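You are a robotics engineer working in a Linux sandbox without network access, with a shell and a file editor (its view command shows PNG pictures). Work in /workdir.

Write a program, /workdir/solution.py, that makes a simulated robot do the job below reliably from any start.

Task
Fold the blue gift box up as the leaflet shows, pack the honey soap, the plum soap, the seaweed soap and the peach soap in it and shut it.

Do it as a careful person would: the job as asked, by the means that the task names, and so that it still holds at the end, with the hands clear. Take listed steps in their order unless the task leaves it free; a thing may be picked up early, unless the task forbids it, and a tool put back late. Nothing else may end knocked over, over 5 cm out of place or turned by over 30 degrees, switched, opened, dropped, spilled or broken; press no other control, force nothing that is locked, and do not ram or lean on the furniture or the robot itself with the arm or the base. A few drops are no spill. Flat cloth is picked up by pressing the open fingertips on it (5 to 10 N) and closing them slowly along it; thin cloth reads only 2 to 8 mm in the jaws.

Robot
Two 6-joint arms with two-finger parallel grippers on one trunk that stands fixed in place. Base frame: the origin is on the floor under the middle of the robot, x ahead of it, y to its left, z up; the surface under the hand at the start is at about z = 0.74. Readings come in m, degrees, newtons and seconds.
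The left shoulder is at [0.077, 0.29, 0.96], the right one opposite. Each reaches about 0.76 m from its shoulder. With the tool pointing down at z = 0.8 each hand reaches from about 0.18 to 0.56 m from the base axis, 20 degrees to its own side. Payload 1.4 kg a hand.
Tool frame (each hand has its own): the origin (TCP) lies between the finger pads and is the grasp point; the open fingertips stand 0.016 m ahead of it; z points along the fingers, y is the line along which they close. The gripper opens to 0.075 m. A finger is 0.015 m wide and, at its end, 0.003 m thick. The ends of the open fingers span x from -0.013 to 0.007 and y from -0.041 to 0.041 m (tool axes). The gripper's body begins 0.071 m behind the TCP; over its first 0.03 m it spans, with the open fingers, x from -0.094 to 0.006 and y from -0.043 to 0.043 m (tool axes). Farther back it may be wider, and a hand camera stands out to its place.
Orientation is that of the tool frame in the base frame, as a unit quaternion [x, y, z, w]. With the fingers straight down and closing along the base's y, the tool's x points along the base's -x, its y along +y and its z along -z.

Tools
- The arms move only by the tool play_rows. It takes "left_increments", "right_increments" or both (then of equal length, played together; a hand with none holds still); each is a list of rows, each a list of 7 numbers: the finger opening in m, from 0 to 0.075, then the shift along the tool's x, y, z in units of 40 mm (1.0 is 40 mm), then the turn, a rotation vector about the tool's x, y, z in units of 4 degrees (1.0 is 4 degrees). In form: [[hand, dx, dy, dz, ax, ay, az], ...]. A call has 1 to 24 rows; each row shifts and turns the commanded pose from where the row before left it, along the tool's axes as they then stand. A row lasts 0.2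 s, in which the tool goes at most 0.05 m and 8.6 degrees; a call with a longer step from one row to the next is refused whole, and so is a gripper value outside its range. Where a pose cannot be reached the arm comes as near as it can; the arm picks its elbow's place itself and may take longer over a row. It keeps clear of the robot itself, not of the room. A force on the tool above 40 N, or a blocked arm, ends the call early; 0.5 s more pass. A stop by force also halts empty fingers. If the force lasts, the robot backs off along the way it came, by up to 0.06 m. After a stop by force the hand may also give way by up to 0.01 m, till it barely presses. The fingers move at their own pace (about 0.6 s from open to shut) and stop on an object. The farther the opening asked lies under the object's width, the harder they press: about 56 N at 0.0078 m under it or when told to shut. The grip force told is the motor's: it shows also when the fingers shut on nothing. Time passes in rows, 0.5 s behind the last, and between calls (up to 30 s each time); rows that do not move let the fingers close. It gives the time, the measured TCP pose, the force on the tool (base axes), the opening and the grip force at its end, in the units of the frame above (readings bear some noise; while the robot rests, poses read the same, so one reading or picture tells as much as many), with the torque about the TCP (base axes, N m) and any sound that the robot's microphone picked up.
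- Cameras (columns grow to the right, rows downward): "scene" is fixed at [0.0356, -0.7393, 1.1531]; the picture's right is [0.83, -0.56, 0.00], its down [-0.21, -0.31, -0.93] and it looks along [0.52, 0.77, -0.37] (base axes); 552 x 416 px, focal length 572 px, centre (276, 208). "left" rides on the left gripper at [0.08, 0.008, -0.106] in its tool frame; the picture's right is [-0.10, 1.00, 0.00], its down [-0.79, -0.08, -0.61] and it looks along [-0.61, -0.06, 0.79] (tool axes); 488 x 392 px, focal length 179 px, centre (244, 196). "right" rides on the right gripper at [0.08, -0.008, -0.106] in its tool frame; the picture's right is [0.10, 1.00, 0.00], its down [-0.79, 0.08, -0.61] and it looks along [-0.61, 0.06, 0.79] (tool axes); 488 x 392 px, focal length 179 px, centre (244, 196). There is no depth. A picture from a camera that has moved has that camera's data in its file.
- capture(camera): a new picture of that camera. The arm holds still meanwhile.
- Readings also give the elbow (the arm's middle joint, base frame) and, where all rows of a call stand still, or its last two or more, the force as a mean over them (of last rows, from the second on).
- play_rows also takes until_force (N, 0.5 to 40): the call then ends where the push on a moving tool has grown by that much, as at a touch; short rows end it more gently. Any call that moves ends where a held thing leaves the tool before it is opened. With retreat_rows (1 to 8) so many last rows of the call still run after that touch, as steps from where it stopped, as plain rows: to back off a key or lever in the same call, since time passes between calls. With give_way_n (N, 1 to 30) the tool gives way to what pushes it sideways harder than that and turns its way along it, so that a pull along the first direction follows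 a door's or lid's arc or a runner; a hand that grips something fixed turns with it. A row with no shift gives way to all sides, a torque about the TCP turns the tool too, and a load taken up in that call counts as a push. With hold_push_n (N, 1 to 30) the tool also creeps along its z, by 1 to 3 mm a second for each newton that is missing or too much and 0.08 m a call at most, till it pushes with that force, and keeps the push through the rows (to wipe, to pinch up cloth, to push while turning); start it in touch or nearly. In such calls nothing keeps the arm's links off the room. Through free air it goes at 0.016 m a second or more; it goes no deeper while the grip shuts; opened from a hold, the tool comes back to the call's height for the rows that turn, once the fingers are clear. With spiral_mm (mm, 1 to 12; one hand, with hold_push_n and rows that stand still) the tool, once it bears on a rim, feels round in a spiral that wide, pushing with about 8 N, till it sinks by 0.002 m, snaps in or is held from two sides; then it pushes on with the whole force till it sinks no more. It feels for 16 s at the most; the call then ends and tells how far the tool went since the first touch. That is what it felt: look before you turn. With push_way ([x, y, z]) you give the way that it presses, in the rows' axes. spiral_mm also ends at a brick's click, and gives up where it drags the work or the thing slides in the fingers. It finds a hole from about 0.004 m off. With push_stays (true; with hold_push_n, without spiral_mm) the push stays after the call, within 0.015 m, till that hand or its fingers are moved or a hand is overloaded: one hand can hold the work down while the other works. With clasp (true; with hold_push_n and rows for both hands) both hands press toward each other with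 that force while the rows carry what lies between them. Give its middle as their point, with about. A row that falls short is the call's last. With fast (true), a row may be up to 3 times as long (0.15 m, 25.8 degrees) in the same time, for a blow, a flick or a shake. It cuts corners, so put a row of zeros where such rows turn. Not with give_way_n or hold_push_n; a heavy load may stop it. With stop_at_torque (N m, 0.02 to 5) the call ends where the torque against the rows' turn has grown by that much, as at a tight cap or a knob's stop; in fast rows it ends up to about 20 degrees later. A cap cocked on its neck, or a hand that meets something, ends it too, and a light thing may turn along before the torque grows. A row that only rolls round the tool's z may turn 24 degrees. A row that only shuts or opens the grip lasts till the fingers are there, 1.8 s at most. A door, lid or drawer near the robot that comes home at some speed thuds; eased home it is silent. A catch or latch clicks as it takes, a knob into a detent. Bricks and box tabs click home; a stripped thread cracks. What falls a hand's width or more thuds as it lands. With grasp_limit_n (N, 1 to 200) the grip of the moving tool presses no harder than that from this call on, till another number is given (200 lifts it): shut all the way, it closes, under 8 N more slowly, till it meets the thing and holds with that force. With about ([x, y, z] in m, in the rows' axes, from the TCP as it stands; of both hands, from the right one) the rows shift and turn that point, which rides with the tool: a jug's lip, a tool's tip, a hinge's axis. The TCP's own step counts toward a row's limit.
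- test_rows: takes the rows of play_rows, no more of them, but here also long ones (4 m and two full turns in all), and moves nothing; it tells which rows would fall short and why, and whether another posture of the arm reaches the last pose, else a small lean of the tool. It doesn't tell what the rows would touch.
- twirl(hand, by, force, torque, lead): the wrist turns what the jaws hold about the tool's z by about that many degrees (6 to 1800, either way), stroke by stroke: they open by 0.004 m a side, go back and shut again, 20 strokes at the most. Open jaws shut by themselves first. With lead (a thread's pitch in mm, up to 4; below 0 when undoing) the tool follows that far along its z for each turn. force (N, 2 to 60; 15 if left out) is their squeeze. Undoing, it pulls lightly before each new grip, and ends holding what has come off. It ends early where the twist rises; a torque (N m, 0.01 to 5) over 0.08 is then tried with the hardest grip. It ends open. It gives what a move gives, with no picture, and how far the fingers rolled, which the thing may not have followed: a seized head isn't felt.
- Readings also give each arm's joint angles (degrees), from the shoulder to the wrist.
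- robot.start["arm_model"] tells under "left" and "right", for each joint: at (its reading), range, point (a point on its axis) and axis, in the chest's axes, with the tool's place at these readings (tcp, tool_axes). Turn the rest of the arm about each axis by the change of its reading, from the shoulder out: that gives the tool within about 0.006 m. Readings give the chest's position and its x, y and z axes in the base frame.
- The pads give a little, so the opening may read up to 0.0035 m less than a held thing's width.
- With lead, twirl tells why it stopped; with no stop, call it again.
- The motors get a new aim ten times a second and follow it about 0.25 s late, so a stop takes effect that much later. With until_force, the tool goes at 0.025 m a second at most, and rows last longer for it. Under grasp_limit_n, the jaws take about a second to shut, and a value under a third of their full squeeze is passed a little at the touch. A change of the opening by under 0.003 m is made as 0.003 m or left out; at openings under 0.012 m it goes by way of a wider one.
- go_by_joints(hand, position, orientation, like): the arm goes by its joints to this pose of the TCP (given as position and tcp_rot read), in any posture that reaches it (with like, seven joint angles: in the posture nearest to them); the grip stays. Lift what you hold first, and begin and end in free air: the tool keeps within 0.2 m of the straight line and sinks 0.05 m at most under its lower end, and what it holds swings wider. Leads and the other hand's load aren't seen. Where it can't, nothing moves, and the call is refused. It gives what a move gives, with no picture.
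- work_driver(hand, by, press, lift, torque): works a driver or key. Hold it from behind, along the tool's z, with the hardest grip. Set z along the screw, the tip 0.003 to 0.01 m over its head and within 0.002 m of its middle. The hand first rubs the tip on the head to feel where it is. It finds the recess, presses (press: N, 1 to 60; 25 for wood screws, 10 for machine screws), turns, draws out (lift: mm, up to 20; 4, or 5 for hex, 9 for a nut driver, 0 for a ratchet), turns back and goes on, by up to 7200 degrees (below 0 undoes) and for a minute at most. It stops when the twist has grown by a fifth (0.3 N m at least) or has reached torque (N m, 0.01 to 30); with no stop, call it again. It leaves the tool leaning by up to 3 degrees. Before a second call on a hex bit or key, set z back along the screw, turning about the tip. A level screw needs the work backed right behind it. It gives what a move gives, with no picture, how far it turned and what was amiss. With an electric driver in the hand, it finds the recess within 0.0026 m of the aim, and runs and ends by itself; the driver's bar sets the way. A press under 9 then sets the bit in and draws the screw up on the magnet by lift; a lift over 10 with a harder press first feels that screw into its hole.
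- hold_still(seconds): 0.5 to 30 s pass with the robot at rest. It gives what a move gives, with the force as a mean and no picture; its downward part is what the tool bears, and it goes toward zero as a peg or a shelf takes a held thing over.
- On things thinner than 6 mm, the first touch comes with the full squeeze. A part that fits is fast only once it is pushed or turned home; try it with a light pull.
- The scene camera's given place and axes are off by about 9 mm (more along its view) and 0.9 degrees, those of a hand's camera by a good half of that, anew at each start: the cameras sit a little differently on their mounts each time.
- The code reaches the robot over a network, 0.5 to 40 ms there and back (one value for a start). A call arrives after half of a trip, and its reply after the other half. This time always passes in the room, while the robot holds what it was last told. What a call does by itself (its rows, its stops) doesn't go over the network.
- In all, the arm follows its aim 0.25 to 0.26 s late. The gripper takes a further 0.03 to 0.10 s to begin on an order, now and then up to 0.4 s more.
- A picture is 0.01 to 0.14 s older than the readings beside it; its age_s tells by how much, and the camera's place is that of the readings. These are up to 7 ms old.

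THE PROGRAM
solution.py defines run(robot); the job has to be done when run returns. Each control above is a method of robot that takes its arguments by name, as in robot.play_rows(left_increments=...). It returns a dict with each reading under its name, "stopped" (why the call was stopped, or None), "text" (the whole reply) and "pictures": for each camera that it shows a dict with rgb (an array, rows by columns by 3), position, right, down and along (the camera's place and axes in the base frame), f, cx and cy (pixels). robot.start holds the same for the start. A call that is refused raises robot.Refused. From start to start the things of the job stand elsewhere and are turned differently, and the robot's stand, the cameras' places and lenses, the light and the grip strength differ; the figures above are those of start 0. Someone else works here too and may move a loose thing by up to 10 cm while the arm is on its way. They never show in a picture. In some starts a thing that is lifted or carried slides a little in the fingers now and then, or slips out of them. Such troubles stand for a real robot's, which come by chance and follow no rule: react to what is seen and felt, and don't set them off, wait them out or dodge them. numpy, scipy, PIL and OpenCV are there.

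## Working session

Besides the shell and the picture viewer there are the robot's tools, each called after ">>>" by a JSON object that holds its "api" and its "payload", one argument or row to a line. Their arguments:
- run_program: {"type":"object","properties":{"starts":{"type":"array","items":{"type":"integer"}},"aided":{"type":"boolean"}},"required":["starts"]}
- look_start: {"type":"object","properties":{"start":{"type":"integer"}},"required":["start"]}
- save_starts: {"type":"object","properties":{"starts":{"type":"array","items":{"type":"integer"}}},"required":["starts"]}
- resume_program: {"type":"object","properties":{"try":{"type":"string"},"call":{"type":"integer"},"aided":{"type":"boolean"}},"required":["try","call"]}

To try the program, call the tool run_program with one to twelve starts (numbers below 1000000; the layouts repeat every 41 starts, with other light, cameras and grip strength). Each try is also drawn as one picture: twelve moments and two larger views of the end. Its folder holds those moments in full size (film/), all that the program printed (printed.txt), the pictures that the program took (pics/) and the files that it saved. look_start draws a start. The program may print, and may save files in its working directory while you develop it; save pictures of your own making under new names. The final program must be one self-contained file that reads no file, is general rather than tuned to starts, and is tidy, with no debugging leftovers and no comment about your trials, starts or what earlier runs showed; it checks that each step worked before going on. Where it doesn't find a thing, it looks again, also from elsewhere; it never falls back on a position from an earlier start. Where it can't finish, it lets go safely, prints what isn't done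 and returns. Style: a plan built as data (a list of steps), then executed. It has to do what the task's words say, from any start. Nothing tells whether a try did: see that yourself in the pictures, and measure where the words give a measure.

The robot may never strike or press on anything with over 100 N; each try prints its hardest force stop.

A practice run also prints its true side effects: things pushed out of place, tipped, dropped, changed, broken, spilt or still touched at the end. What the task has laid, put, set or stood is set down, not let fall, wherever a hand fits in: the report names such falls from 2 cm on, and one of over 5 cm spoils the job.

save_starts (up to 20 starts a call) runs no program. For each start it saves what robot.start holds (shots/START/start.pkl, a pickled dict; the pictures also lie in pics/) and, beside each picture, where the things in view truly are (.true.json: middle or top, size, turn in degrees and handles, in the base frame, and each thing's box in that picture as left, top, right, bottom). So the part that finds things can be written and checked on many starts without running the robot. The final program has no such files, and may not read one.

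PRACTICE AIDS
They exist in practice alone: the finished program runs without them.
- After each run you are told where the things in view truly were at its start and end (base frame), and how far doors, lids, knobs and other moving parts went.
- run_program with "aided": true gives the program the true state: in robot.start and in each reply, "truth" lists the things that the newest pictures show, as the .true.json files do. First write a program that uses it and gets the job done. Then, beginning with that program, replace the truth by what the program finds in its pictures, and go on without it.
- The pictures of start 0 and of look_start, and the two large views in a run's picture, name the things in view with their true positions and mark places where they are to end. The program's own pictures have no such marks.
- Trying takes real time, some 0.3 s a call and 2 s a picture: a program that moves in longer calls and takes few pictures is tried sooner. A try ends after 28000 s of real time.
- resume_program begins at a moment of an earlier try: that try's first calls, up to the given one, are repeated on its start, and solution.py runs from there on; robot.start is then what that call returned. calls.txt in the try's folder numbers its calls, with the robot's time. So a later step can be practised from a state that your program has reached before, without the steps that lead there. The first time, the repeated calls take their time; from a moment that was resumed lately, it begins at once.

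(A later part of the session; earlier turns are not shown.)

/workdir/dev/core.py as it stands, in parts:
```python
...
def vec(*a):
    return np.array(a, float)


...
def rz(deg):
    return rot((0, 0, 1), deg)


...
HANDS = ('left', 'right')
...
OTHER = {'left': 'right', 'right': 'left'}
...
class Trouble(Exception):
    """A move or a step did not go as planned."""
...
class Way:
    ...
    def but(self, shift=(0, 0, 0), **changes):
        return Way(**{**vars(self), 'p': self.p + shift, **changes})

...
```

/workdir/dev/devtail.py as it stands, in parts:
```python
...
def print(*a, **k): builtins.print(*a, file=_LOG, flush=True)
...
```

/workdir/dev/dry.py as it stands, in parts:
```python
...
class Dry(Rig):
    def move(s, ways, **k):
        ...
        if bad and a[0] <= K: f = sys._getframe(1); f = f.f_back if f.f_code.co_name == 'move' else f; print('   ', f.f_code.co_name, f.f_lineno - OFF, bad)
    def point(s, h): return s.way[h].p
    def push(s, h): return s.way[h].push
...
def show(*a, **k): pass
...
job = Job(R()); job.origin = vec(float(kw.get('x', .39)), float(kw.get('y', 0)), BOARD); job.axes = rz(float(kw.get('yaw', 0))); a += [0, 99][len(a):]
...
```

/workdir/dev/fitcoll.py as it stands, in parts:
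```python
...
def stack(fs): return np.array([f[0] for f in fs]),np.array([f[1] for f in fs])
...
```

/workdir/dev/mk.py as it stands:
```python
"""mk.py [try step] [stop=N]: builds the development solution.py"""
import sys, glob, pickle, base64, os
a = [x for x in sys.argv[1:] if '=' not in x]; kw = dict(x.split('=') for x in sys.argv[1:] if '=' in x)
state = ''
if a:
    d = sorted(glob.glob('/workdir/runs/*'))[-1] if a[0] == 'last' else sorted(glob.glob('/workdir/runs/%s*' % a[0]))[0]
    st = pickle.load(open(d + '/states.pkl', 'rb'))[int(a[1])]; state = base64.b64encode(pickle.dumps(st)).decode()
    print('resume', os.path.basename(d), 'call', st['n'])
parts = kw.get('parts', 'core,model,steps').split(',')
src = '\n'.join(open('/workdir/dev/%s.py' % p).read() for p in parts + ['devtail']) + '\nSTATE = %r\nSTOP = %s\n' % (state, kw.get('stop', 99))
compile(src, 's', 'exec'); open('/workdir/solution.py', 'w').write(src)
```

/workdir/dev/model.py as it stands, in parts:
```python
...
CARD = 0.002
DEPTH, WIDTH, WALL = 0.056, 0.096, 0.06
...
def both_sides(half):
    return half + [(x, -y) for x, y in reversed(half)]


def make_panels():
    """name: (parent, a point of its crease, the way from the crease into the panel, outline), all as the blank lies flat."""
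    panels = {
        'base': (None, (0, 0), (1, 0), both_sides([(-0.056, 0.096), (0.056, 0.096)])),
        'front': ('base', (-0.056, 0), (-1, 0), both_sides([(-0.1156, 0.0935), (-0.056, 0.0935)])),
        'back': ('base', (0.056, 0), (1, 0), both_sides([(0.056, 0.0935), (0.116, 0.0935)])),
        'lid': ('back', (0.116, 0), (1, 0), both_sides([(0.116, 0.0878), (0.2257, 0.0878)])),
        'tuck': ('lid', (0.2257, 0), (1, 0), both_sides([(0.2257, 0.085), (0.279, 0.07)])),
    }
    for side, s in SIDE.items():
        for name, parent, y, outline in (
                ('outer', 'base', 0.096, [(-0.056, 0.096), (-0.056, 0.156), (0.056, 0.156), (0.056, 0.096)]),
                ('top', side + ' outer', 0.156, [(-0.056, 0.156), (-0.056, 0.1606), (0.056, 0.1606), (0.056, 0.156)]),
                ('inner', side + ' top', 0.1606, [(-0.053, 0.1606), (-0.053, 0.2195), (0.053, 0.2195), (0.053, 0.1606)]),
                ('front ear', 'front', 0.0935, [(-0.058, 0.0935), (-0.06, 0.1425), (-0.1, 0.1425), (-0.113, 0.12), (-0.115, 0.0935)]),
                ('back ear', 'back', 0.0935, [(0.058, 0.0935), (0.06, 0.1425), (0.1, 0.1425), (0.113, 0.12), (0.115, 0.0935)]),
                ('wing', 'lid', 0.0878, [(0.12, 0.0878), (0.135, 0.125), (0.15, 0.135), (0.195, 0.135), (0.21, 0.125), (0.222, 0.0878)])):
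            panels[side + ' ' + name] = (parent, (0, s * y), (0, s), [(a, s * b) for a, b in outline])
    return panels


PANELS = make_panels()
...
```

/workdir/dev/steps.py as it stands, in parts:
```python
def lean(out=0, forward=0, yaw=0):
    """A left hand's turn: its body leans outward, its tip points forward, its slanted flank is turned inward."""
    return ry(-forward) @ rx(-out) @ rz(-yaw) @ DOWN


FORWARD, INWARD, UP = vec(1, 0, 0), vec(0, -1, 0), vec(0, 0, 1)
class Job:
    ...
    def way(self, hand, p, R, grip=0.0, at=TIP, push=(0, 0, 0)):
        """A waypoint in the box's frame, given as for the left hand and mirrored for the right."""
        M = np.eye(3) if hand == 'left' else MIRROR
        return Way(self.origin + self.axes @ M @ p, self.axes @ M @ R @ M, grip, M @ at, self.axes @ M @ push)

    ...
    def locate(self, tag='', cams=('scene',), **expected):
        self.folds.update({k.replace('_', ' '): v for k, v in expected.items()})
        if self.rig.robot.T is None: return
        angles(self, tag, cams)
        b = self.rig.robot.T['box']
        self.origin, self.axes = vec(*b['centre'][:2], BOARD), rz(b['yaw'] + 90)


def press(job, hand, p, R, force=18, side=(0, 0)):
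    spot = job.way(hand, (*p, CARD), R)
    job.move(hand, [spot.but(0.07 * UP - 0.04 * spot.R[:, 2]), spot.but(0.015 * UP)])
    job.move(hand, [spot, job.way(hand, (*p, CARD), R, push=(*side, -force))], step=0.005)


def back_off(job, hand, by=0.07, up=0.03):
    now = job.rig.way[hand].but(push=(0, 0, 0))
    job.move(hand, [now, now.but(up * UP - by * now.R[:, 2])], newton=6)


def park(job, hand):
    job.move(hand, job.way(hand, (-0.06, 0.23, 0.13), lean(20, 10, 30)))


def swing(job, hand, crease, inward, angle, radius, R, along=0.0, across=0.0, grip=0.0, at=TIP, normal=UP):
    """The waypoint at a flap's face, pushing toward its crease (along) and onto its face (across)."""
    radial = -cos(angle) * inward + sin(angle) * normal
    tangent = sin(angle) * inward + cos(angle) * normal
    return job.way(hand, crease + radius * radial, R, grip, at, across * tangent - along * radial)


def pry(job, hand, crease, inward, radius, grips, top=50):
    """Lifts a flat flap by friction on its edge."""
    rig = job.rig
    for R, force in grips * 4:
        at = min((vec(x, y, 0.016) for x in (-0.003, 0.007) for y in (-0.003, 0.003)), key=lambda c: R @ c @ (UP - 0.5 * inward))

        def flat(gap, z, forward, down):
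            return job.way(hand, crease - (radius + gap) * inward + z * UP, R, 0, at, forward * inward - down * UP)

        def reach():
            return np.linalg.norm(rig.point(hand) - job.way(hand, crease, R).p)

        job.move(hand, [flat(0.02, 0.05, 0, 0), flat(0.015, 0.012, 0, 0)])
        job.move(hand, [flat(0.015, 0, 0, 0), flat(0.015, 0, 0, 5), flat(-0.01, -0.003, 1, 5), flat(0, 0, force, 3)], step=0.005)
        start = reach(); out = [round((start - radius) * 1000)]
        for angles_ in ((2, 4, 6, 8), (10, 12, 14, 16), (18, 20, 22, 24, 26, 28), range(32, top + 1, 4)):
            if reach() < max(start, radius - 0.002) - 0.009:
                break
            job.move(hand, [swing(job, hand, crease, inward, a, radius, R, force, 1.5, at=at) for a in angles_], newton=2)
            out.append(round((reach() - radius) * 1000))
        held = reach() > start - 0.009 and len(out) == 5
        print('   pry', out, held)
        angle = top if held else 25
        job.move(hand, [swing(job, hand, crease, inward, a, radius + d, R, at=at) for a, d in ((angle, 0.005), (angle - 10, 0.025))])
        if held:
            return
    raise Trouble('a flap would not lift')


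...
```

View /workdir/runs/027_start1/film.png

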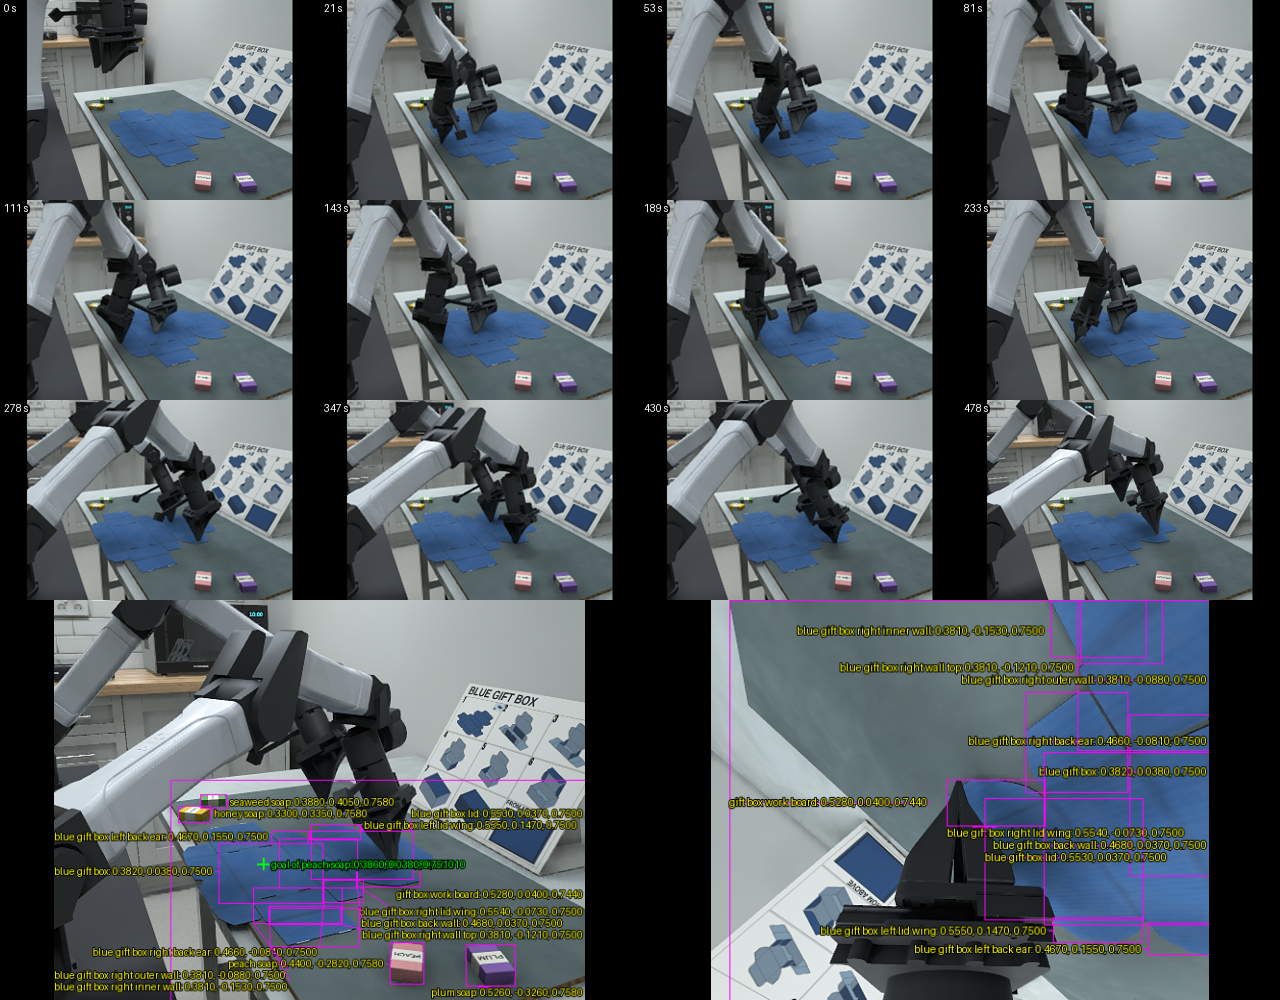

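```bash
cd /workdir
python3 - <<'E'
import json,glob
for s in range(30):
    T=json.load(open(glob.glob(f'/workdir/shots/{s}/pics/*scene*.true.json')[0]))['things']
    b=[t for t in T if t['name']=='blue gift box'][0]; bd=[t for t in T if 'board' in t['name']]
    print(s,b['centre'][:2],b['yaw'],bd[0]['centre'][:2] if bd else None,[ (t['name'][:2],t['centre'][:2]) for t in T if 'soap' in t['name'] and 'goal' not in t['name']])
E
python3 -c "
import json,glob
T=json.load(open(glob.glob('/workdir/shots/1/pics/*scene*.true.json')[0]))['things']
for t in T[6:]: print({k:v for k,v in t.items() if k not in ('box',)})" | cut -c1-330 | head -8
```

```text
0 [0.458, -0.009] -52.0 None [('ho', [0.442, 0.273]), ('pl', [0.526, -0.392]), ('se', [0.425, 0.333]), ('pe', [0.56, -0.284])]
1 [0.444, 0.04] -90.0 None [('ho', [0.33, 0.335]), ('pl', [0.526, -0.326]), ('se', [0.388, 0.405]), ('pe', [0.44, -0.282])]
2 [0.47, 0.121] -92.0 [0.528, 0.09] [('ho', [0.578, 0.412]), ('pl', [0.604, -0.144]), ('se', [0.502, 0.469]), ('pe', [0.541, -0.26])]
3 [0.497, 0.105] 138.0 None [('ho', [0.555, 0.445]), ('pl', [0.405, -0.303]), ('se', [0.363, 0.346]), ('pe', [0.565, -0.228])]
4 [0.415, -0.051] -131.0 [0.478, -0.06] [('ho', [0.298, 0.276]), ('pl', [0.403, -0.44]), ('se', [0.326, 0.202]), ('pe', [0.526, -0.34])]
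5 [0.432, 0.005] -44.0 None [('ho', [0.557, 0.348]), ('pl', [0.306, -0.199]), ('se', [0.379, 0.458]), ('pe', [0.518, -0.294])]
6 [0.542, 0.102] 91.0 [0.478, 0.09] [('ho', [0.372, 0.481]), ('pl', [0.366, -0.282]), ('se', [0.569, 0.394]), ('pe', [0.511, -0.234])]
7 [0.526, 0.008] 104.0 None [('ho', [0.308, 0.359]), ('pl', [0.324, -0.335]), ('se', [0.498, 0.348]), ('pe', [0.51, -0.378])]
8 [0.444, 0.04] -90.0 None [('ho', [0.616, 0.274]), ('pl', [0.419, -0.224]), ('se', [0.455, 0.388]), ('pe', [0.596, -0.22])]
9 [0.444, 0.04] -90.0 [0.528, 0.04] [('ho', [0.593, 0.247]), ('pl', [0.591, -0.195]), ('se', [0.569, 0.38]), ('pe', [0.385, -0.225])]
10 [0.395, 0.092] -90.0 None [('ho', [0.572, 0.325]), ('pl', [0.344, -0.265]), ('se', [0.331, 0.361]), ('pe', [0.285, -0.159])]
11 [0.535, 0.091] 31.0 [0.528, 0.14] [('ho', [0.34, 0.463]), ('pl', [0.565, -0.121]), ('se', [0.503, 0.539]), ('pe', [0.61, -0.192])]
12 [0.344, 0.14] -90.0 None [('ho', [0.436, 0.338]), ('pl', [0.226, -0.179]), ('se', [0.447, 0.517]), ('pe', [0.358, -0.182])]
13 [0.444, 0.04] -90.0 None [('ho', [0.345, 0.276]), ('pl', [0.372, -0.298]), ('se', [0.548, 0.267]), ('pe', [0.571, -0.275])]
14 [0.464, -0.066] 51.0 None [('ho', [0.351, 0.384]), ('pl', [0.471, -0.295]), ('se', [0.514, 0.209]), ('pe', [0.26, -0.347])]
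15 [0.344, -0.06] -90.0 None [('ho', [0.409, 0.201]), ('pl', [0.44, -0.326]), ('se', [0.385, 0.31]), ('pe', [0.419, -0.425])]
16 [0.451, 0.089] -151.0 [0.478, 0.04] [('ho', [0.463, 0.41]), ('pl', [0.284, -0.217]), ('se', [0.337, 0.308]), ('pe', [0.448, -0.31])]
17 [0.502, -0.038] 20.0 None [('ho', [0.567, 0.369]), ('pl', [0.6, -0.207]), ('se', [0.343, 0.292]), ('pe', [0.366, -0.249])]
18 [0.394, 0.04] -90.0 None [('ho', [0.407, 0.422]), ('pl', [0.303, -0.264]), ('se', [0.523, 0.336]), ('pe', [0.548, -0.184])]
19 [0.444, 0.04] -90.0 [0.528, 0.04] [('ho', [0.366, 0.344]), ('pl', [0.62, -0.285]), ('se', [0.523, 0.3]), ('pe', [0.419, -0.265])]
20 [0.344, -0.01] -90.0 None [('ho', [0.517, 0.261]), ('pl', [0.345, -0.397]), ('se', [0.438, 0.378]), ('pe', [0.464, -0.374])]
21 [0.344, 0.09] -90.0 None [('ho', [0.436, 0.333]), ('pl', [0.236, -0.124]), ('se', [0.423, 0.484]), ('pe', [0.49, -0.2])]
22 [0.372, -0.006] -131.0 None [('ho', [0.261, 0.189]), ('pl', [0.298, -0.335]), ('se', [0.466, 0.386]), ('pe', [0.415, -0.368])]
23 [0.444, -0.01] -90.0 [0.528, -0.01] [('ho', [0.576, 0.369]), ('pl', [0.37, -0.324]), ('se', [0.493, 0.327]), ('pe', [0.5, -0.272])]
24 [0.524, -0.014] 123.0 [0.478, -0.06] [('ho', [0.386, 0.278]), ('pl', [0.533, -0.289]), ('se', [0.313, 0.306]), ('pe', [0.461, -0.408])]
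25 [0.444, 0.04] -90.0 [0.528, 0.04] [('ho', [0.339, 0.242]), ('pl', [0.568, -0.158]), ('se', [0.373, 0.357]), ('pe', [0.441, -0.277])]
26 [0.431, 0.089] 23.0 [0.431, 0.111] [('ho', [0.263, 0.414]), ('pl', [0.389, -0.136]), ('se', [0.496, 0.379]), ('pe', [0.521, -0.188])]
27 [0.316, 0.03] -104.0 [0.378, 0.04] [('ho', [0.376, 0.336]), ('pl', [0.442, -0.32]), ('se', [0.453, 0.296]), ('pe', [0.344, -0.306])]
28 [0.344, 0.04] -90.0 None [('ho', [0.511, 0.356]), ('pl', [0.294, -0.335]), ('se', [0.451, 0.238]), ('pe', [0.479, -0.212])]
29 [0.444, 0.04] -90.0 None [('ho', [0.339, 0.282]), ('pl', [0.623, -0.188]), ('se', [0.357, 0.396]), ('pe', [0.358, -0.228])]
{'name': 'blue gift box left front ear', 'centre': [0.36, 0.158, 0.75], 'handles': [[0.363, 0.177, 0.75]], 'moves': 'turns', 'axis': [1.0, 0.0, 0.0], 'pivot': [0.357, 0.133, 0.75], 'now': -0.0, 'shut_open': [90.0, 0.0]}
{'name': 'blue gift box left wall top', 'centre': [0.444, 0.198, 0.75], 'moves': 'turns', 'axis': [1.0, 0.0, 0.0], 'pivot': [0.444, 0.196, 0.75], 'now': -0.0, 'shut_open': [90.0, 0.0]}
{'name': 'blue gift box left inner wall', 'centre': [0.444, 0.23, 0.75], 'handles': [[0.444, 0.252, 0.75]], 'moves': 'turns', 'axis': [1.0, 0.0, 0.0], 'pivot': [0.444, 0.201, 0.75], 'now': -0.0, 'shut_open': [90.0, 0.0]}
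{'name': 'blue gift box left outer wall', 'centre': [0.444, 0.166, 0.75], 'moves': 'turns', 'axis': [1.0, 0.0, 0.0], 'pivot': [0.444, 0.136, 0.75], 'now': 0.0, 'shut_open': [90.0, 0.0]}
{'name': 'blue gift box front wall', 'centre': [0.358, 0.04, 0.75], 'moves': 'turns', 'axis': [0.0, 1.0, 0.0], 'pivot': [0.388, 0.04, 0.75], 'now': 0.0, 'shut_open': [90.0, 0.0]}
{'name': 'blue gift box right front ear', 'centre': [0.36, -0.078, 0.75], 'handles': [[0.364, -0.097, 0.75]], 'moves': 'turns', 'axis': [-1.0, 0.0, 0.0], 'pivot': [0.358, -0.053, 0.75], 'now': -0.0, 'shut_open': [90.0, 0.0]}
{'name': 'blue gift box left back ear', 'centre': [0.528, 0.158, 0.75], 'handles': [[0.524, 0.177, 0.75]], 'moves': 'turns', 'axis': [1.0, 0.0, 0.0], 'pivot': [0.53, 0.133, 0.75], 'now': 0.0, 'shut_open': [90.0, 0.0]}
{'name': 'blue gift box right outer wall', 'centre': [0.444, -0.086, 0.75], 'moves': 'turns', 'axis': [-1.0, 0.0, 0.0], 'pivot': [0.444, -0.056, 0.75], 'now': 0.0, 'shut_open': [90.0, 0.0]}
```

```bash
cd /workdir; cat > dev/rect.py <<'E'
import sys,pickle,json,glob
exec('\n'.join(open('/workdir/dev/%s.py'%p).read() for p in ('core','model')))
def load(s):
    st=pickle.load(open(f'/workdir/shots/{s}/start.pkl','rb'))
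    T={t['name']:t for f in glob.glob(f'/workdir/shots/{s}/pics/*.true.json') for t in json.load(open(f))['things']}
    return st,T
def rect(pic,o,A,sc=2000,ext=(-.14,.30,-.24,.24),z=.751):
    X,Y=np.meshgrid(np.arange(ext[1],ext[0],-1/sc),np.arange(ext[3],ext[2],-1/sc),indexing='ij')
    P=np.stack([X,Y,0*X],-1)@A.T+vec(o[0],o[1],z)-np.array(pic['position'])
    d=P@np.array(pic['along']); u=pic['cx']+pic['f']*(P@np.array(pic['right']))/d; v=pic['cy']+pic['f']*(P@np.array(pic['down']))/d
    return cv2.remap(pic['rgb'],(u-.5).astype('f4'),(v-.5).astype('f4'),cv2.INTER_CUBIC)
if __name__=='__main__':
    ims=[]
    for a in sys.argv[1:]:
        s,c=a.split(':'); st,T=load(s); b=T['blue gift box']
        im=rect(st['pictures'][c],b['centre'],rz(b['yaw']+90)); im=(255*(im/255.)**.7).astype('u1').copy()
        for n,p in PANELS.items():
            pts=np.array([((.24-y)*2000,(.30-x)*2000) for x,y in p[3]]).round().astype('i4'); cv2.polylines(im,[pts],True,(255,255,0),1)
        ims.append(im)
    cv2.imwrite('/workdir/v/a.png',np.hstack(ims)[...,::-1])
E
python3 dev/rect.py 13:left 29:scene
```

```text
(no output)
```

View /workdir/v/a.png

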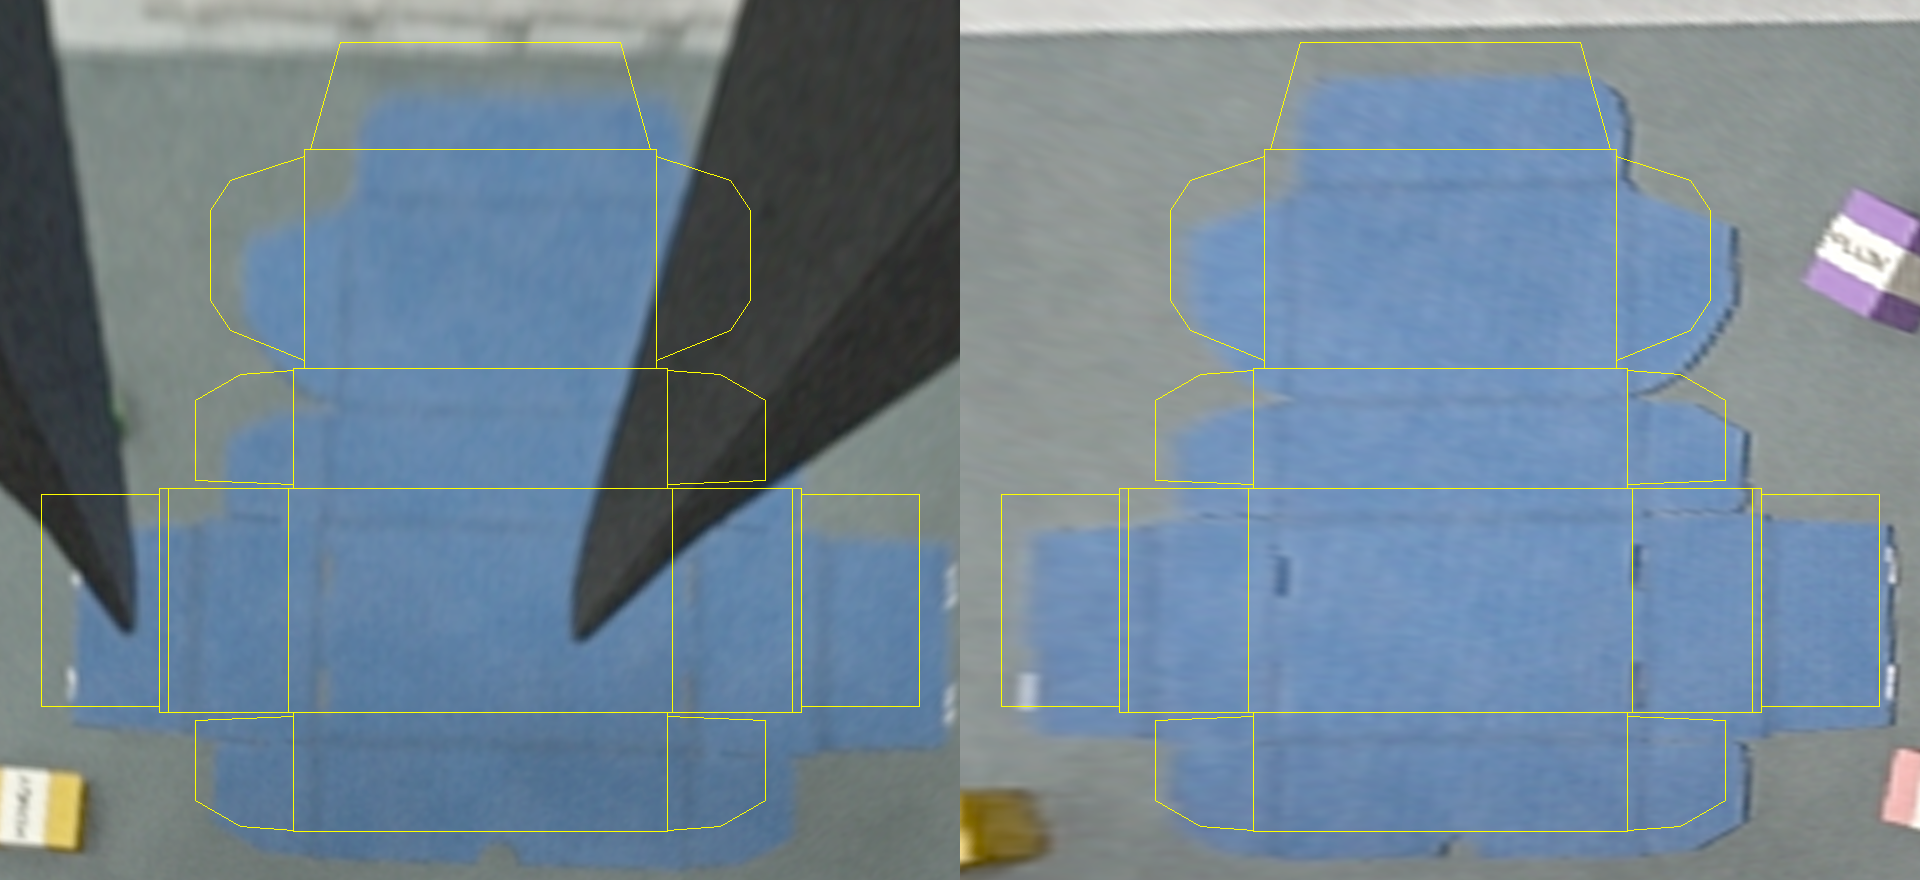

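```bash
cd /workdir; python3 - <<'E'
s=open('dev/model.py').read()
s=s.replace("both_sides([(0.2257, 0.085), (0.279, 0.07)])","both_sides([(0.2257, 0.086), (0.26, 0.086), (0.273, 0.08), (0.279, 0.066)])")
s=s.replace("[(0.12, 0.0878), (0.135, 0.125), (0.15, 0.135), (0.195, 0.135), (0.21, 0.125), (0.222, 0.0878)]","[(0.118, 0.0878), (0.133, 0.112), (0.152, 0.128), (0.176, 0.136), (0.202, 0.136), (0.223, 0.0878)]")
s=s.replace("(-0.1, 0.1425), (-0.113, 0.12)","(-0.1, 0.1425), (-0.114, 0.116)").replace("(0.1, 0.1425), (0.113, 0.12)","(0.1, 0.1425), (0.114, 0.116)")
open('dev/model.py','w').write(s)
s=open('dev/steps.py').read()
s=s[:s.index('def pry(')]+'''def pry(job, hand, crease, inward, radius, leans, force=8):
    """Lifts a flat flap by friction on its edge, far enough to stay ajar."""
    rig = job.rig
    stages = ((2, 4, 6, 8), range(10, 25, 2), range(28, 53, 4))
    for attempt, turn in enumerate(leans * 4):
        R = lean(*turn)
        at = min((vec(x, y, 0.016) for x in (-0.003, 0.007) for y in (-0.003, 0.003)), key=lambda c: R @ c @ (UP - 0.5 * inward))

        def flat(gap, z, forward=0, down=0):
            return job.way(hand, crease - (radius + gap) * inward + z * UP, R, 0, at, forward * inward - down * UP)

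        def reach():
            return np.linalg.norm(rig.point(hand) - job.way(hand, crease, R).p)

        job.move(hand, [flat(0.02, 0.04), flat(0.015, 0.012)])
        job.move(hand, [flat(0.015, 0), flat(0.015, 0, 0, 5), flat(-0.01, -0.003, 1, 5), flat(0, 0, force, 3)], step=0.005)
        least, angle = max(reach(), radius - 0.002) - 0.009, 0
        out = [round((reach() - radius) * 1000)]
        for stage in stages:
            if reach() > least:
                job.move(hand, [swing(job, hand, crease, inward, a, radius, R, force, 1, at=at) for a in stage], newton=2)
                angle = stage[-1]
                out.append(round((reach() - radius) * 1000))
        held = reach() > least
        print('   pry', turn, out, held)
        job.move(hand, [swing(job, hand, crease, inward, a, radius + d, R, at=at) for a, d in ((max(angle, 12), 0.008), (max(angle - 15, 15), 0.03))], newton=4)
        if held:
            return
    raise Trouble('a flap would not lift')


def drag(job):
    if job.rig.robot.T is None: return
    job.locate()
    if job.origin[0] < 0.385: return
    ways = {h: job.way(h, (0.02, 0.075, CARD), lean(22)) for h in HANDS}
    shift = vec(0.37 - 0.02 - job.origin[0], 0, 0)
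    job.rig.move({h: [w.but(0.06 * UP), w.but(0.015 * UP)] for h, w in ways.items()})
    job.rig.move({h: [w, w.but(push=(0, 0, -5))] for h, w in ways.items()}, step=0.005)
    job.rig.move({h: [w.but(shift, push=(-2.5, 0, -5)), w.but(shift, push=(0, 0, -3)), w.but(shift + 0.06 * UP)] for h, w in ways.items()}, step=0.01)
    job.locate()


FRONT_LEANS = [(15, -10, 135), (28, -5, 90), (15, -6, 90), (20, 0, 90)]
SIDE_LEANS = [(-5, 20, 0), (3, 25, 0), (-14, 12, -45), (-16, 20, -80), (-1, 12, 0)]


def pry_front(job):
    job.locate()
    park(job, 'right')
    press(job, 'left', (0.0, -0.04), lean(48, 0, 20), side=(-3, 0))
    pry(job, 'right', vec(-DEPTH, 0.05, 0), FORWARD, 0.0596, FRONT_LEANS)
    park(job, 'right')
    back_off(job, 'left')
    job.locate(front=20)


def pry_side(job, hand):
    park(job, hand)
    press(job, OTHER[hand], (0.0, 0.0), lean(38, 0, 30), side=(0, -3))
    pry(job, hand, vec(0, 0.158, 0), INWARD, 0.0615, SIDE_LEANS)
    back_off(job, OTHER[hand])
    park(job, OTHER[hand])
    job.locate(**{hand + '_inner': 15})


def pry_wing(job):
    job.move('right', job.way('right', (0.12, 0.2, 0.1), lean(0, 20)))
    press(job, 'left', (0.18, 0.03), lean(35, 25, 30), side=(0, -3))
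    pry(job, 'right', vec(0.188, 0.0878, 0), INWARD, 0.048, SIDE_LEANS)
    back_off(job, 'left')
    job.locate(right_wing=20)


def raise_back(job):
    hand = 'right'
    press(job, 'left', (-0.01, 0.06), lean(38, 10, 60))
    R = lean(47, 10, 0)
    job.move(hand, [job.way(hand, p, R) for p in ((0.165, 0.17, 0.04), (0.165, 0.155, 0.01))])
    job.move(hand, [job.way(hand, (x, y, 0), R, push=(0, 0, -f)) for x, y, f in ((0.165, 0.155, 0), (0.165, 0.15, 2), (0.16, 0.115, 2))], step=0.008)
    show(job, hand); job.locate('under')
    for angle in (15, 30, 60, 90):
        R = lean(55, np.interp(angle, (0, 90), (10, -5)))
        job.move(hand, swing(job, hand, vec(DEPTH, np.interp(angle, (15, 40), (0.1, 0.075)), 0), -FORWARD, angle, np.interp(angle, (15, 60), (0.1, 0.075)), R, 0, 1.5), step=0.015)
        show(job, hand); job.locate(angle, back=angle)
    job.move(hand, [swing(job, hand, vec(DEPTH, 0.075, 0), -FORWARD, a, 0.075, R) for a in (65, 40)])
    job.locate('rel', back=46)


def flatten_back(job):
    hand = 'right'
    back_off(job, 'left')
    press(job, 'left', (0.0, 0.147), lean(32, 0, 20), 25); job.folds['back'] = 0
    R = lean(50, -5)
    def arc(angles_, f):
        job.move(hand, [swing(job, hand, vec(DEPTH, 0.072, 0), -FORWARD, a, np.interp(a, (60, 100), (0.075, 0.052)), R, 0, f) for a in angles_], step=0.015)
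        show(job, hand)
    arc((60, 80, 100, 120, 135), 2); job.locate(135)
    for top in (150, 160):
        arc(range(top - 45, top + 1, 15), 2.5); job.locate(top)
        arc(range(top - 15, 59, -15), 0); job.locate('rel')
    job.folds['back'] = 85
    back_off(job, hand)
    back_off(job, 'left')


PLAN = [('pry front', pry_front), ('drag', drag), ('pry right', pry_side, 'right'), ('pry left', pry_side, 'left'), ('pry wing', pry_wing),
        ('raise back', raise_back), ('flatten back', flatten_back)]
'''
open('dev/steps.py','w').write(s)
s=open('dev/dry.py').read()
s=s.replace("    def point(s, h): return s.way[h].p","    def point(s, h): return s.way[h].p")
open('dev/dry.py','w').write(s)
E
python3 dev/dry.py x=.37 y=.04 2>&1 | cut -c1-250;  python3 dev/dry.py x=.37 y=-.06 2>&1 | cut -c1-250
```

```text
0 pry front
    pry 69 {'r near': 149}
    pry 70 {'r near': 150}
    pry 75 {'r near': 165}
    pry 75 {'r near': 166}
   pry (15, -10, 135) [0, 0, 0, 0] True
1 drag
2 pry right
   pry (-5, 20, 0) [0, 0, 0, 0] True
3 pry left
   pry (-5, 20, 0) [0, 0, 0, 0] True
4 pry wing
    press 36 {'l low cam': 19}
   pry (-5, 20, 0) [0, 0, 0, 0] True
    back_off 41 {'l low cam': 19}
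5 raise back
    raise_back 134 {'r low palm': 24, 'r finger/right wing': 1}
    raise_back 138 {'r finger/right wing': 1}
    raise_back 138 {'r finger/right wing': 1}
    raise_back 138 {'r finger/right wing': 0}
    raise_back 138 {'r finger/lid': 1, 'r finger/right wing': 0}
    raise_back 140 {'r finger/lid': 5, 'r finger/right wing': 5}
6 flatten back
    back_off 41 {'l palm/left wing': 6}
0 pry front
    pry 69 {'r near': 149}
    pry 70 {'r near': 150}
    pry 75 {'r near': 165}
    pry 75 {'r near': 166}
   pry (15, -10, 135) [0, 0, 0, 0] True
1 drag
2 pry right
   pry (-5, 20, 0) [0, 0, 0, 0] True
3 pry left
   pry (-5, 20, 0) [0, 0, 0, 0] True
4 pry wing
    press 36 {'l low cam': 19}
   pry (-5, 20, 0) [0, 0, 0, 0] True
    back_off 41 {'l low cam': 19}
5 raise back
    raise_back 134 {'r low palm': 24, 'r finger/right wing': 1}
    raise_back 138 {'r finger/right wing': 1}
    raise_back 138 {'r finger/right wing': 1}
    raise_back 138 {'r finger/right wing': 0}
    raise_back 138 {'r finger/lid': 1, 'r finger/right wing': 0}
    raise_back 140 {'r finger/lid': 5, 'r finger/right wing': 5}
6 flatten back
    back_off 41 {'l palm/left wing': 6}
```

```bash
cd /workdir; sed -i 's/FRONT_LEANS = .*/FRONT_LEANS = [(28, -5, 90), (15, -8, 120), (15, -6, 90), (20, 0, 90)]/; s/lean(35, 25, 30), side=(0, -3)/lean(38, 20, 20), side=(0, -3)/' dev/steps.py; python3 dev/dry.py 4 4 x=.38 y=.04 2>&1 | cut -c1-250; python3 dev/mk.py
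```

```text
   pry (28, -5, 90) [0, 0, 0, 0] True
   pry (-5, 20, 0) [0, 0, 0, 0] True
   pry (-5, 20, 0) [0, 0, 0, 0] True
4 pry wing
   pry (-5, 20, 0) [0, 0, 0, 0] True
```

>>> {"api": "run_program", "payload": {
  "starts": [1,18,23],
  "aided": true
}}

```text
start 1: the program ran to its end; ended at 168 s after 99 calls; force stops 0; side effects: none; picture: runs/028_start1/film.png
truly, at the start (base frame, m): blue gift box middle [0.444, 0.04, 0.75], turned -90.0 degrees; honey soap middle [0.33, 0.335, 0.758], turned -41.0 degrees; blue gift box inside top [0.448, 0.04, 0.751], turned -90.0 degrees; plum soap middle [0.526, -0.326, 0.758], turned 73.0 degrees; seaweed soap middle [0.388, 0.405, 0.758], turned 166.0 degrees; peach soap middle [0.44, -0.282, 0.758], turned 54.0 degrees; blue gift box left front ear middle [0.36, 0.158, 0.75], turned to -0.0 degrees (shut 90.0, open 0.0); blue gift box left wall top middle [0.444, 0.198, 0.75], turned to -0.0 degrees (shut 90.0, open 0.0); blue gift box left inner wall middle [0.444, 0.23, 0.75], turned to -0.0 degrees (shut 90.0, open 0.0); blue gift box left outer wall middle [0.444, 0.166, 0.75], turned to 0.0 degrees (shut 90.0, open 0.0); blue gift box front wall middle [0.358, 0.04, 0.75], turned to 0.0 degrees (shut 90.0, open 0.0); blue gift box right front ear middle [0.36, -0.078, 0.75], turned to -0.0 degrees (shut 90.0, open 0.0); blue gift box left back ear middle [0.528, 0.158, 0.75], turned to 0.0 degrees (shut 90.0, open 0.0); blue gift box right outer wall middle [0.444, -0.086, 0.75], turned to 0.0 degrees (shut 90.0, open 0.0); blue gift box back wall middle [0.53, 0.04, 0.75], turned to -0.0 degrees (shut 90.0, open 0.0); blue gift box right wall top middle [0.444, -0.118,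 0.75], turned to -0.0 degrees (shut 90.0, open 0.0)
truly, at the end (base frame, m): blue gift box middle [0.38, 0.041, 0.75], turned -88.0 degrees; honey soap middle [0.33, 0.335, 0.758], turned -41.0 degrees; blue gift box inside top [0.384, 0.041, 0.751], turned -88.0 degrees; plum soap middle [0.526, -0.326, 0.758], turned 73.0 degrees; seaweed soap middle [0.388, 0.405, 0.758], turned 166.0 degrees; peach soap middle [0.44, -0.282, 0.758], turned 54.0 degrees; blue gift box left inner wall middle [0.374, 0.231, 0.755], turned to 8.8 degrees (shut 90.0, open 0.0); blue gift box left wall top middle [0.375, 0.199, 0.75], turned to 0.6 degrees (shut 90.0, open 0.0); blue gift box left outer wall middle [0.376, 0.167, 0.75], turned to -0.0 degrees (shut 90.0, open 0.0); blue gift box right back ear middle [0.468, -0.074, 0.75], turned to 0.0 degrees (shut 90.0, open 0.0); blue gift box left front ear middle [0.293, 0.157, 0.758], turned to 0.0 degrees (shut 90.0, open 0.0); blue gift box left back ear middle [0.461, 0.162, 0.75], turned to 0.0 degrees (shut 90.0, open 0.0); blue gift box right lid wing middle [0.556, -0.057, 0.766], turned to 45.5 degrees (shut 90.0, open 0.0); blue gift box right outer wall middle [0.384, -0.085, 0.75], turned to 0.0 degrees (shut 90.0, open 0.0); blue gift box right wall top middle [0.385, -0.117, 0.75], turned to -0.4 degrees (shut 90.0, open 0.0); blue gift box right inner wall middle [0.386, -0.148, 0.757], turned to 13.8 degrees (shut 90.0, open 0.0)
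truly, parts that move: blue gift box left front ear turns from 90 (shut) to 0 (open) degrees: -0 at the start, -0 to -0 on the way, 0 at the end; blue gift box left wall top turns from 90 (shut) to 0 (open) degrees: -0 at the start, -0.5 to 14.7 on the way, 0.6 at the end; blue gift box left inner wall turns from 90 (shut) to 0 (open) degrees: -0 at the start, -0 to 28 on the way, 8.8 at the end; blue gift box left outer wall turns from 90 (shut) to 0 (open) degrees: 0 at the start, 0 to 0.2 on the way, -0 at the end; blue gift box front wall turns from 90 (shut) to 0 (open) degrees: 0 at the start, 0 to 41.3 on the way, 15.8 at the end; blue gift box right front ear turns from 90 (shut) to 0 (open) degrees: -0 at the start, -0 to -0 on the way, 0 at the end; blue gift box left back ear turns from 90 (shut) to 0 (open) degrees: 0 at the start, 0 to 0 on the way, 0 at the end; blue gift box right outer wall turns from 90 (shut) to 0 (open) degrees: 0 at the start, 0 to 0 on the way, 0 at the end

start 18: the program ran to its end; ended at 168 s after 90 calls; force stops 0; side effects: gift box is still touched; picture: runs/028_start18/film.png
truly, at the start (base frame, m): blue gift box middle [0.394, 0.04, 0.75], turned -90.0 degrees; honey soap middle [0.407, 0.422, 0.758], turned -142.0 degrees; blue gift box inside top [0.398, 0.04, 0.751], turned -90.0 degrees; plum soap middle [0.303, -0.264, 0.758], turned 176.0 degrees; seaweed soap middle [0.523, 0.336, 0.758], turned 36.0 degrees; peach soap middle [0.548, -0.184, 0.758], turned 7.0 degrees; blue gift box left front ear middle [0.31, 0.158, 0.75], turned to -0.0 degrees (shut 90.0, open 0.0); blue gift box left outer wall middle [0.394, 0.166, 0.75], turned to 0.0 degrees (shut 90.0, open 0.0);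 blue gift box left wall top middle [0.394, 0.198, 0.75], turned to -0.0 degrees (shut 90.0, open 0.0); blue gift box left inner wall middle [0.394, 0.23, 0.75], turned to -0.0 degrees (shut 90.0, open 0.0); blue gift box front wall middle [0.308, 0.04, 0.75], turned to 0.0 degrees (shut 90.0, open 0.0); blue gift box right front ear middle [0.31, -0.078, 0.75], turned to -0.0 degrees (shut 90.0, open 0.0); blue gift box right outer wall middle [0.394, -0.086, 0.75], turned to 0.0 degrees (shut 90.0, open 0.0); blue gift box right wall top middle [0.394, -0.118, 0.75], turned to -0.0 degrees (shut 90.0, open 0.0); blue gift box left back ear middle [0.478, 0.158, 0.75], turned to 0.0 degrees (shut 90.0, open 0.0); blue gift box right inner wall middle [0.394, -0.15, 0.75], turned to -0.0 degrees (shut 90.0, open 0.0)
truly, at the end (base frame, m): blue gift box middle [0.395, 0.04, 0.75], turned -90.0 degrees; honey soap middle [0.407, 0.422, 0.758], turned -142.0 degrees; blue gift box inside top [0.399, 0.04, 0.751], turned -90.0 degrees; plum soap middle [0.303, -0.264, 0.758], turned 176.0 degrees; seaweed soap middle [0.523, 0.336, 0.758], turned 36.0 degrees; peach soap middle [0.548, -0.184, 0.758], turned 7.0 degrees; gift box work board middle [0.478, 0.04, 0.744], turned -90.0 degrees; blue gift box back wall middle [0.481, 0.04, 0.75], turned to 0.0 degrees (shut 90.0, open 0.0); blue gift box front wall middle [0.309, 0.039, 0.75], turned to 0.0 degrees (shut 90.0, open 0.0); blue gift box right front ear middle [0.311, -0.079, 0.75], turned to 0.0 degrees (shut 90.0, open 0.0); blue gift box right outer wall middle [0.395, -0.086, 0.75], turned to 0.0 degrees (shut 90.0, open 0.0); blue gift box right back ear middle [0.48, -0.078, 0.75], turned to 0.0 degrees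 (shut 90.0, open 0.0); blue gift box right wall top middle [0.395, -0.119, 0.75], turned to -0.0 degrees (shut 90.0, open 0.0); blue gift box left outer wall middle [0.395, 0.166, 0.75], turned to 0.0 degrees (shut 90.0, open 0.0); blue gift box left back ear middle [0.479, 0.158, 0.75], turned to 0.0 degrees (shut 90.0, open 0.0); blue gift box right inner wall middle [0.395, -0.151, 0.75], turned to -0.0 degrees (shut 90.0, open 0.0)
truly, parts that move: blue gift box left front ear turns from 90 (shut) to 0 (open) degrees: -0 at the start, -0 to -0 on the way, 0 at the end; blue gift box left outer wall turns from 90 (shut) to 0 (open) degrees: 0 at the start, 0 to 0 on the way, 0 at the end; blue gift box left wall top turns from 90 (shut) to 0 (open) degrees: -0 at the start, -0 to -0 on the way, -0 at the end; blue gift box left inner wall turns from 90 (shut) to 0 (open) degrees: -0 at the start, -0 to -0 on the way, -0 at the end; blue gift box front wall turns from 90 (shut) to 0 (open) degrees: 0 at the start, 0 to 13.5 on the way, 0 at the end; blue gift box right front ear turns from 90 (shut) to 0 (open) degrees: -0 at the start, -0 to -0 on the way, 0 at the end; blue gift box right outer wall turns from 90 (shut) to 0 (open) degrees: 0 at the start, 0 to 0 on the way, 0 at the end; blue gift box right wall top turns from 90 (shut) to 0 (open) degrees: -0 at the start, -0 to -0 on the way, -0 at the end

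start 23: the program ran to its end; ended at 154 s after 82 calls; force stops 0; side effects: gift box is still touched; picture: runs/028_start23/film.png
truly, at the start (base frame, m): blue gift box middle [0.444, -0.01, 0.75], turned -90.0 degrees; honey soap middle [0.576, 0.369, 0.758], turned -109.0 degrees; blue gift box inside top [0.448, -0.01, 0.751], turned -90.0 degrees; plum soap middle [0.37, -0.324, 0.758], turned -51.0 degrees; seaweed soap middle [0.493, 0.327, 0.758], turned 129.0 degrees; peach soap middle [0.5, -0.272, 0.758], turned 41.0 degrees; blue gift box right front ear middle [0.36, -0.128, 0.75], turned to -0.0 degrees (shut 90.0, open 0.0); blue gift box front wall middle [0.358, -0.01, 0.75], turned to 0.0 degrees (shut 90.0, open 0.0); blue gift box right outer wall middle [0.444, -0.136, 0.75], turned to 0.0 degrees (shut 90.0, open 0.0); blue gift box right wall top middle [0.444, -0.168, 0.75], turned to -0.0 degrees (shut 90.0, open 0.0); blue gift box left front ear middle [0.36, 0.108, 0.75], turned to -0.0 degrees (shut 90.0, open 0.0); blue gift box right inner wall middle [0.444, -0.2, 0.75], turned to -0.0 degrees (shut 90.0, open 0.0); blue gift box left outer wall middle [0.444, 0.116, 0.75], turned to 0.0 degrees (shut 90.0, open 0.0); blue gift box right back ear middle [0.528, -0.128, 0.75], turned to 0.0 degrees (shut 90.0, open 0.0); blue gift box back wall middle [0.53, -0.01, 0.75], turned to -0.0 degrees (shut 90.0, open 0.0); gift box work board middle [0.528, -0.01, 0.744], turned -90.0 degrees
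truly, at the end (base frame, m): blue gift box middle [0.446, -0.011, 0.75], turned -90.0 degrees; honey soap middle [0.576, 0.369, 0.758], turned -109.0 degrees; blue gift box inside top [0.45, -0.011, 0.751], turned -90.0 degrees; plum soap middle [0.37, -0.324, 0.758], turned -51.0 degrees; seaweed soap middle [0.493, 0.327, 0.758], turned 129.0 degrees; peach soap middle [0.5, -0.272, 0.758], turned 41.0 degrees; blue gift box front wall middle [0.36, -0.011, 0.75], turned to 0.9 degrees (shut 90.0, open 0.0); gift box work board middle [0.528, -0.01, 0.744], turned -90.0 degrees; blue gift box right front ear middle [0.362, -0.129, 0.75], turned to 0.0 degrees (shut 90.0, open 0.0); blue gift box back wall middle [0.532, -0.011, 0.75], turned to 0.0 degrees (shut 90.0, open 0.0); blue gift box right outer wall middle [0.446, -0.137, 0.75], turned to 0.0 degrees (shut 90.0, open 0.0); blue gift box right back ear middle [0.53, -0.129, 0.75], turned to 0.1 degrees (shut 90.0, open 0.0); blue gift box right wall top middle [0.446, -0.169, 0.75], turned to -0.0 degrees (shut 90.0, open 0.0); blue gift box left outer wall middle [0.445, 0.115, 0.75], turned to 0.0 degrees (shut 90.0, open 0.0); blue gift box right inner wall middle [0.446, -0.201, 0.75], turned to -0.0 degrees (shut 90.0, open 0.0); blue gift box left front ear middle [0.361, 0.107, 0.75], turned to 0.0 degrees (shut 90.0, open 0.0)
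truly, parts that move: blue gift box right front ear turns from 90 (shut) to 0 (open) degrees: -0 at the start, -0 to -0 on the way, 0 at the end; blue gift box front wall turns from 90 (shut) to 0 (open) degrees: 0 at the start, 0 to 4.1 on the way, 0.9 at the end; blue gift box right outer wall turns from 90 (shut) to 0 (open) degrees: 0 at the start, 0 to 0.1 on the way, 0 at the end; blue gift box right wall top turns from 90 (shut) to 0 (open) degrees: -0 at the start, -0 to -0 on the way, -0 at the end; blue gift box left front ear turns from 90 (shut) to 0 (open) degrees: -0 at the start, -0 to -0 on the way, 0 at the end; blue gift box right inner wall turns from 90 (shut) to 0 (open) degrees: -0 at the start, -0 to -0 on the way, -0 at the end; blue gift box left outer wall turns from 90 (shut) to 0 (open) degrees: 0 at the start, 0 to 0 on the way, 0 at the end; blue gift box right back ear turns from 90 (shut) to 0 (open) degrees: 0 at the start, 0 to 0.1 on the way, 0.1 at the end
```

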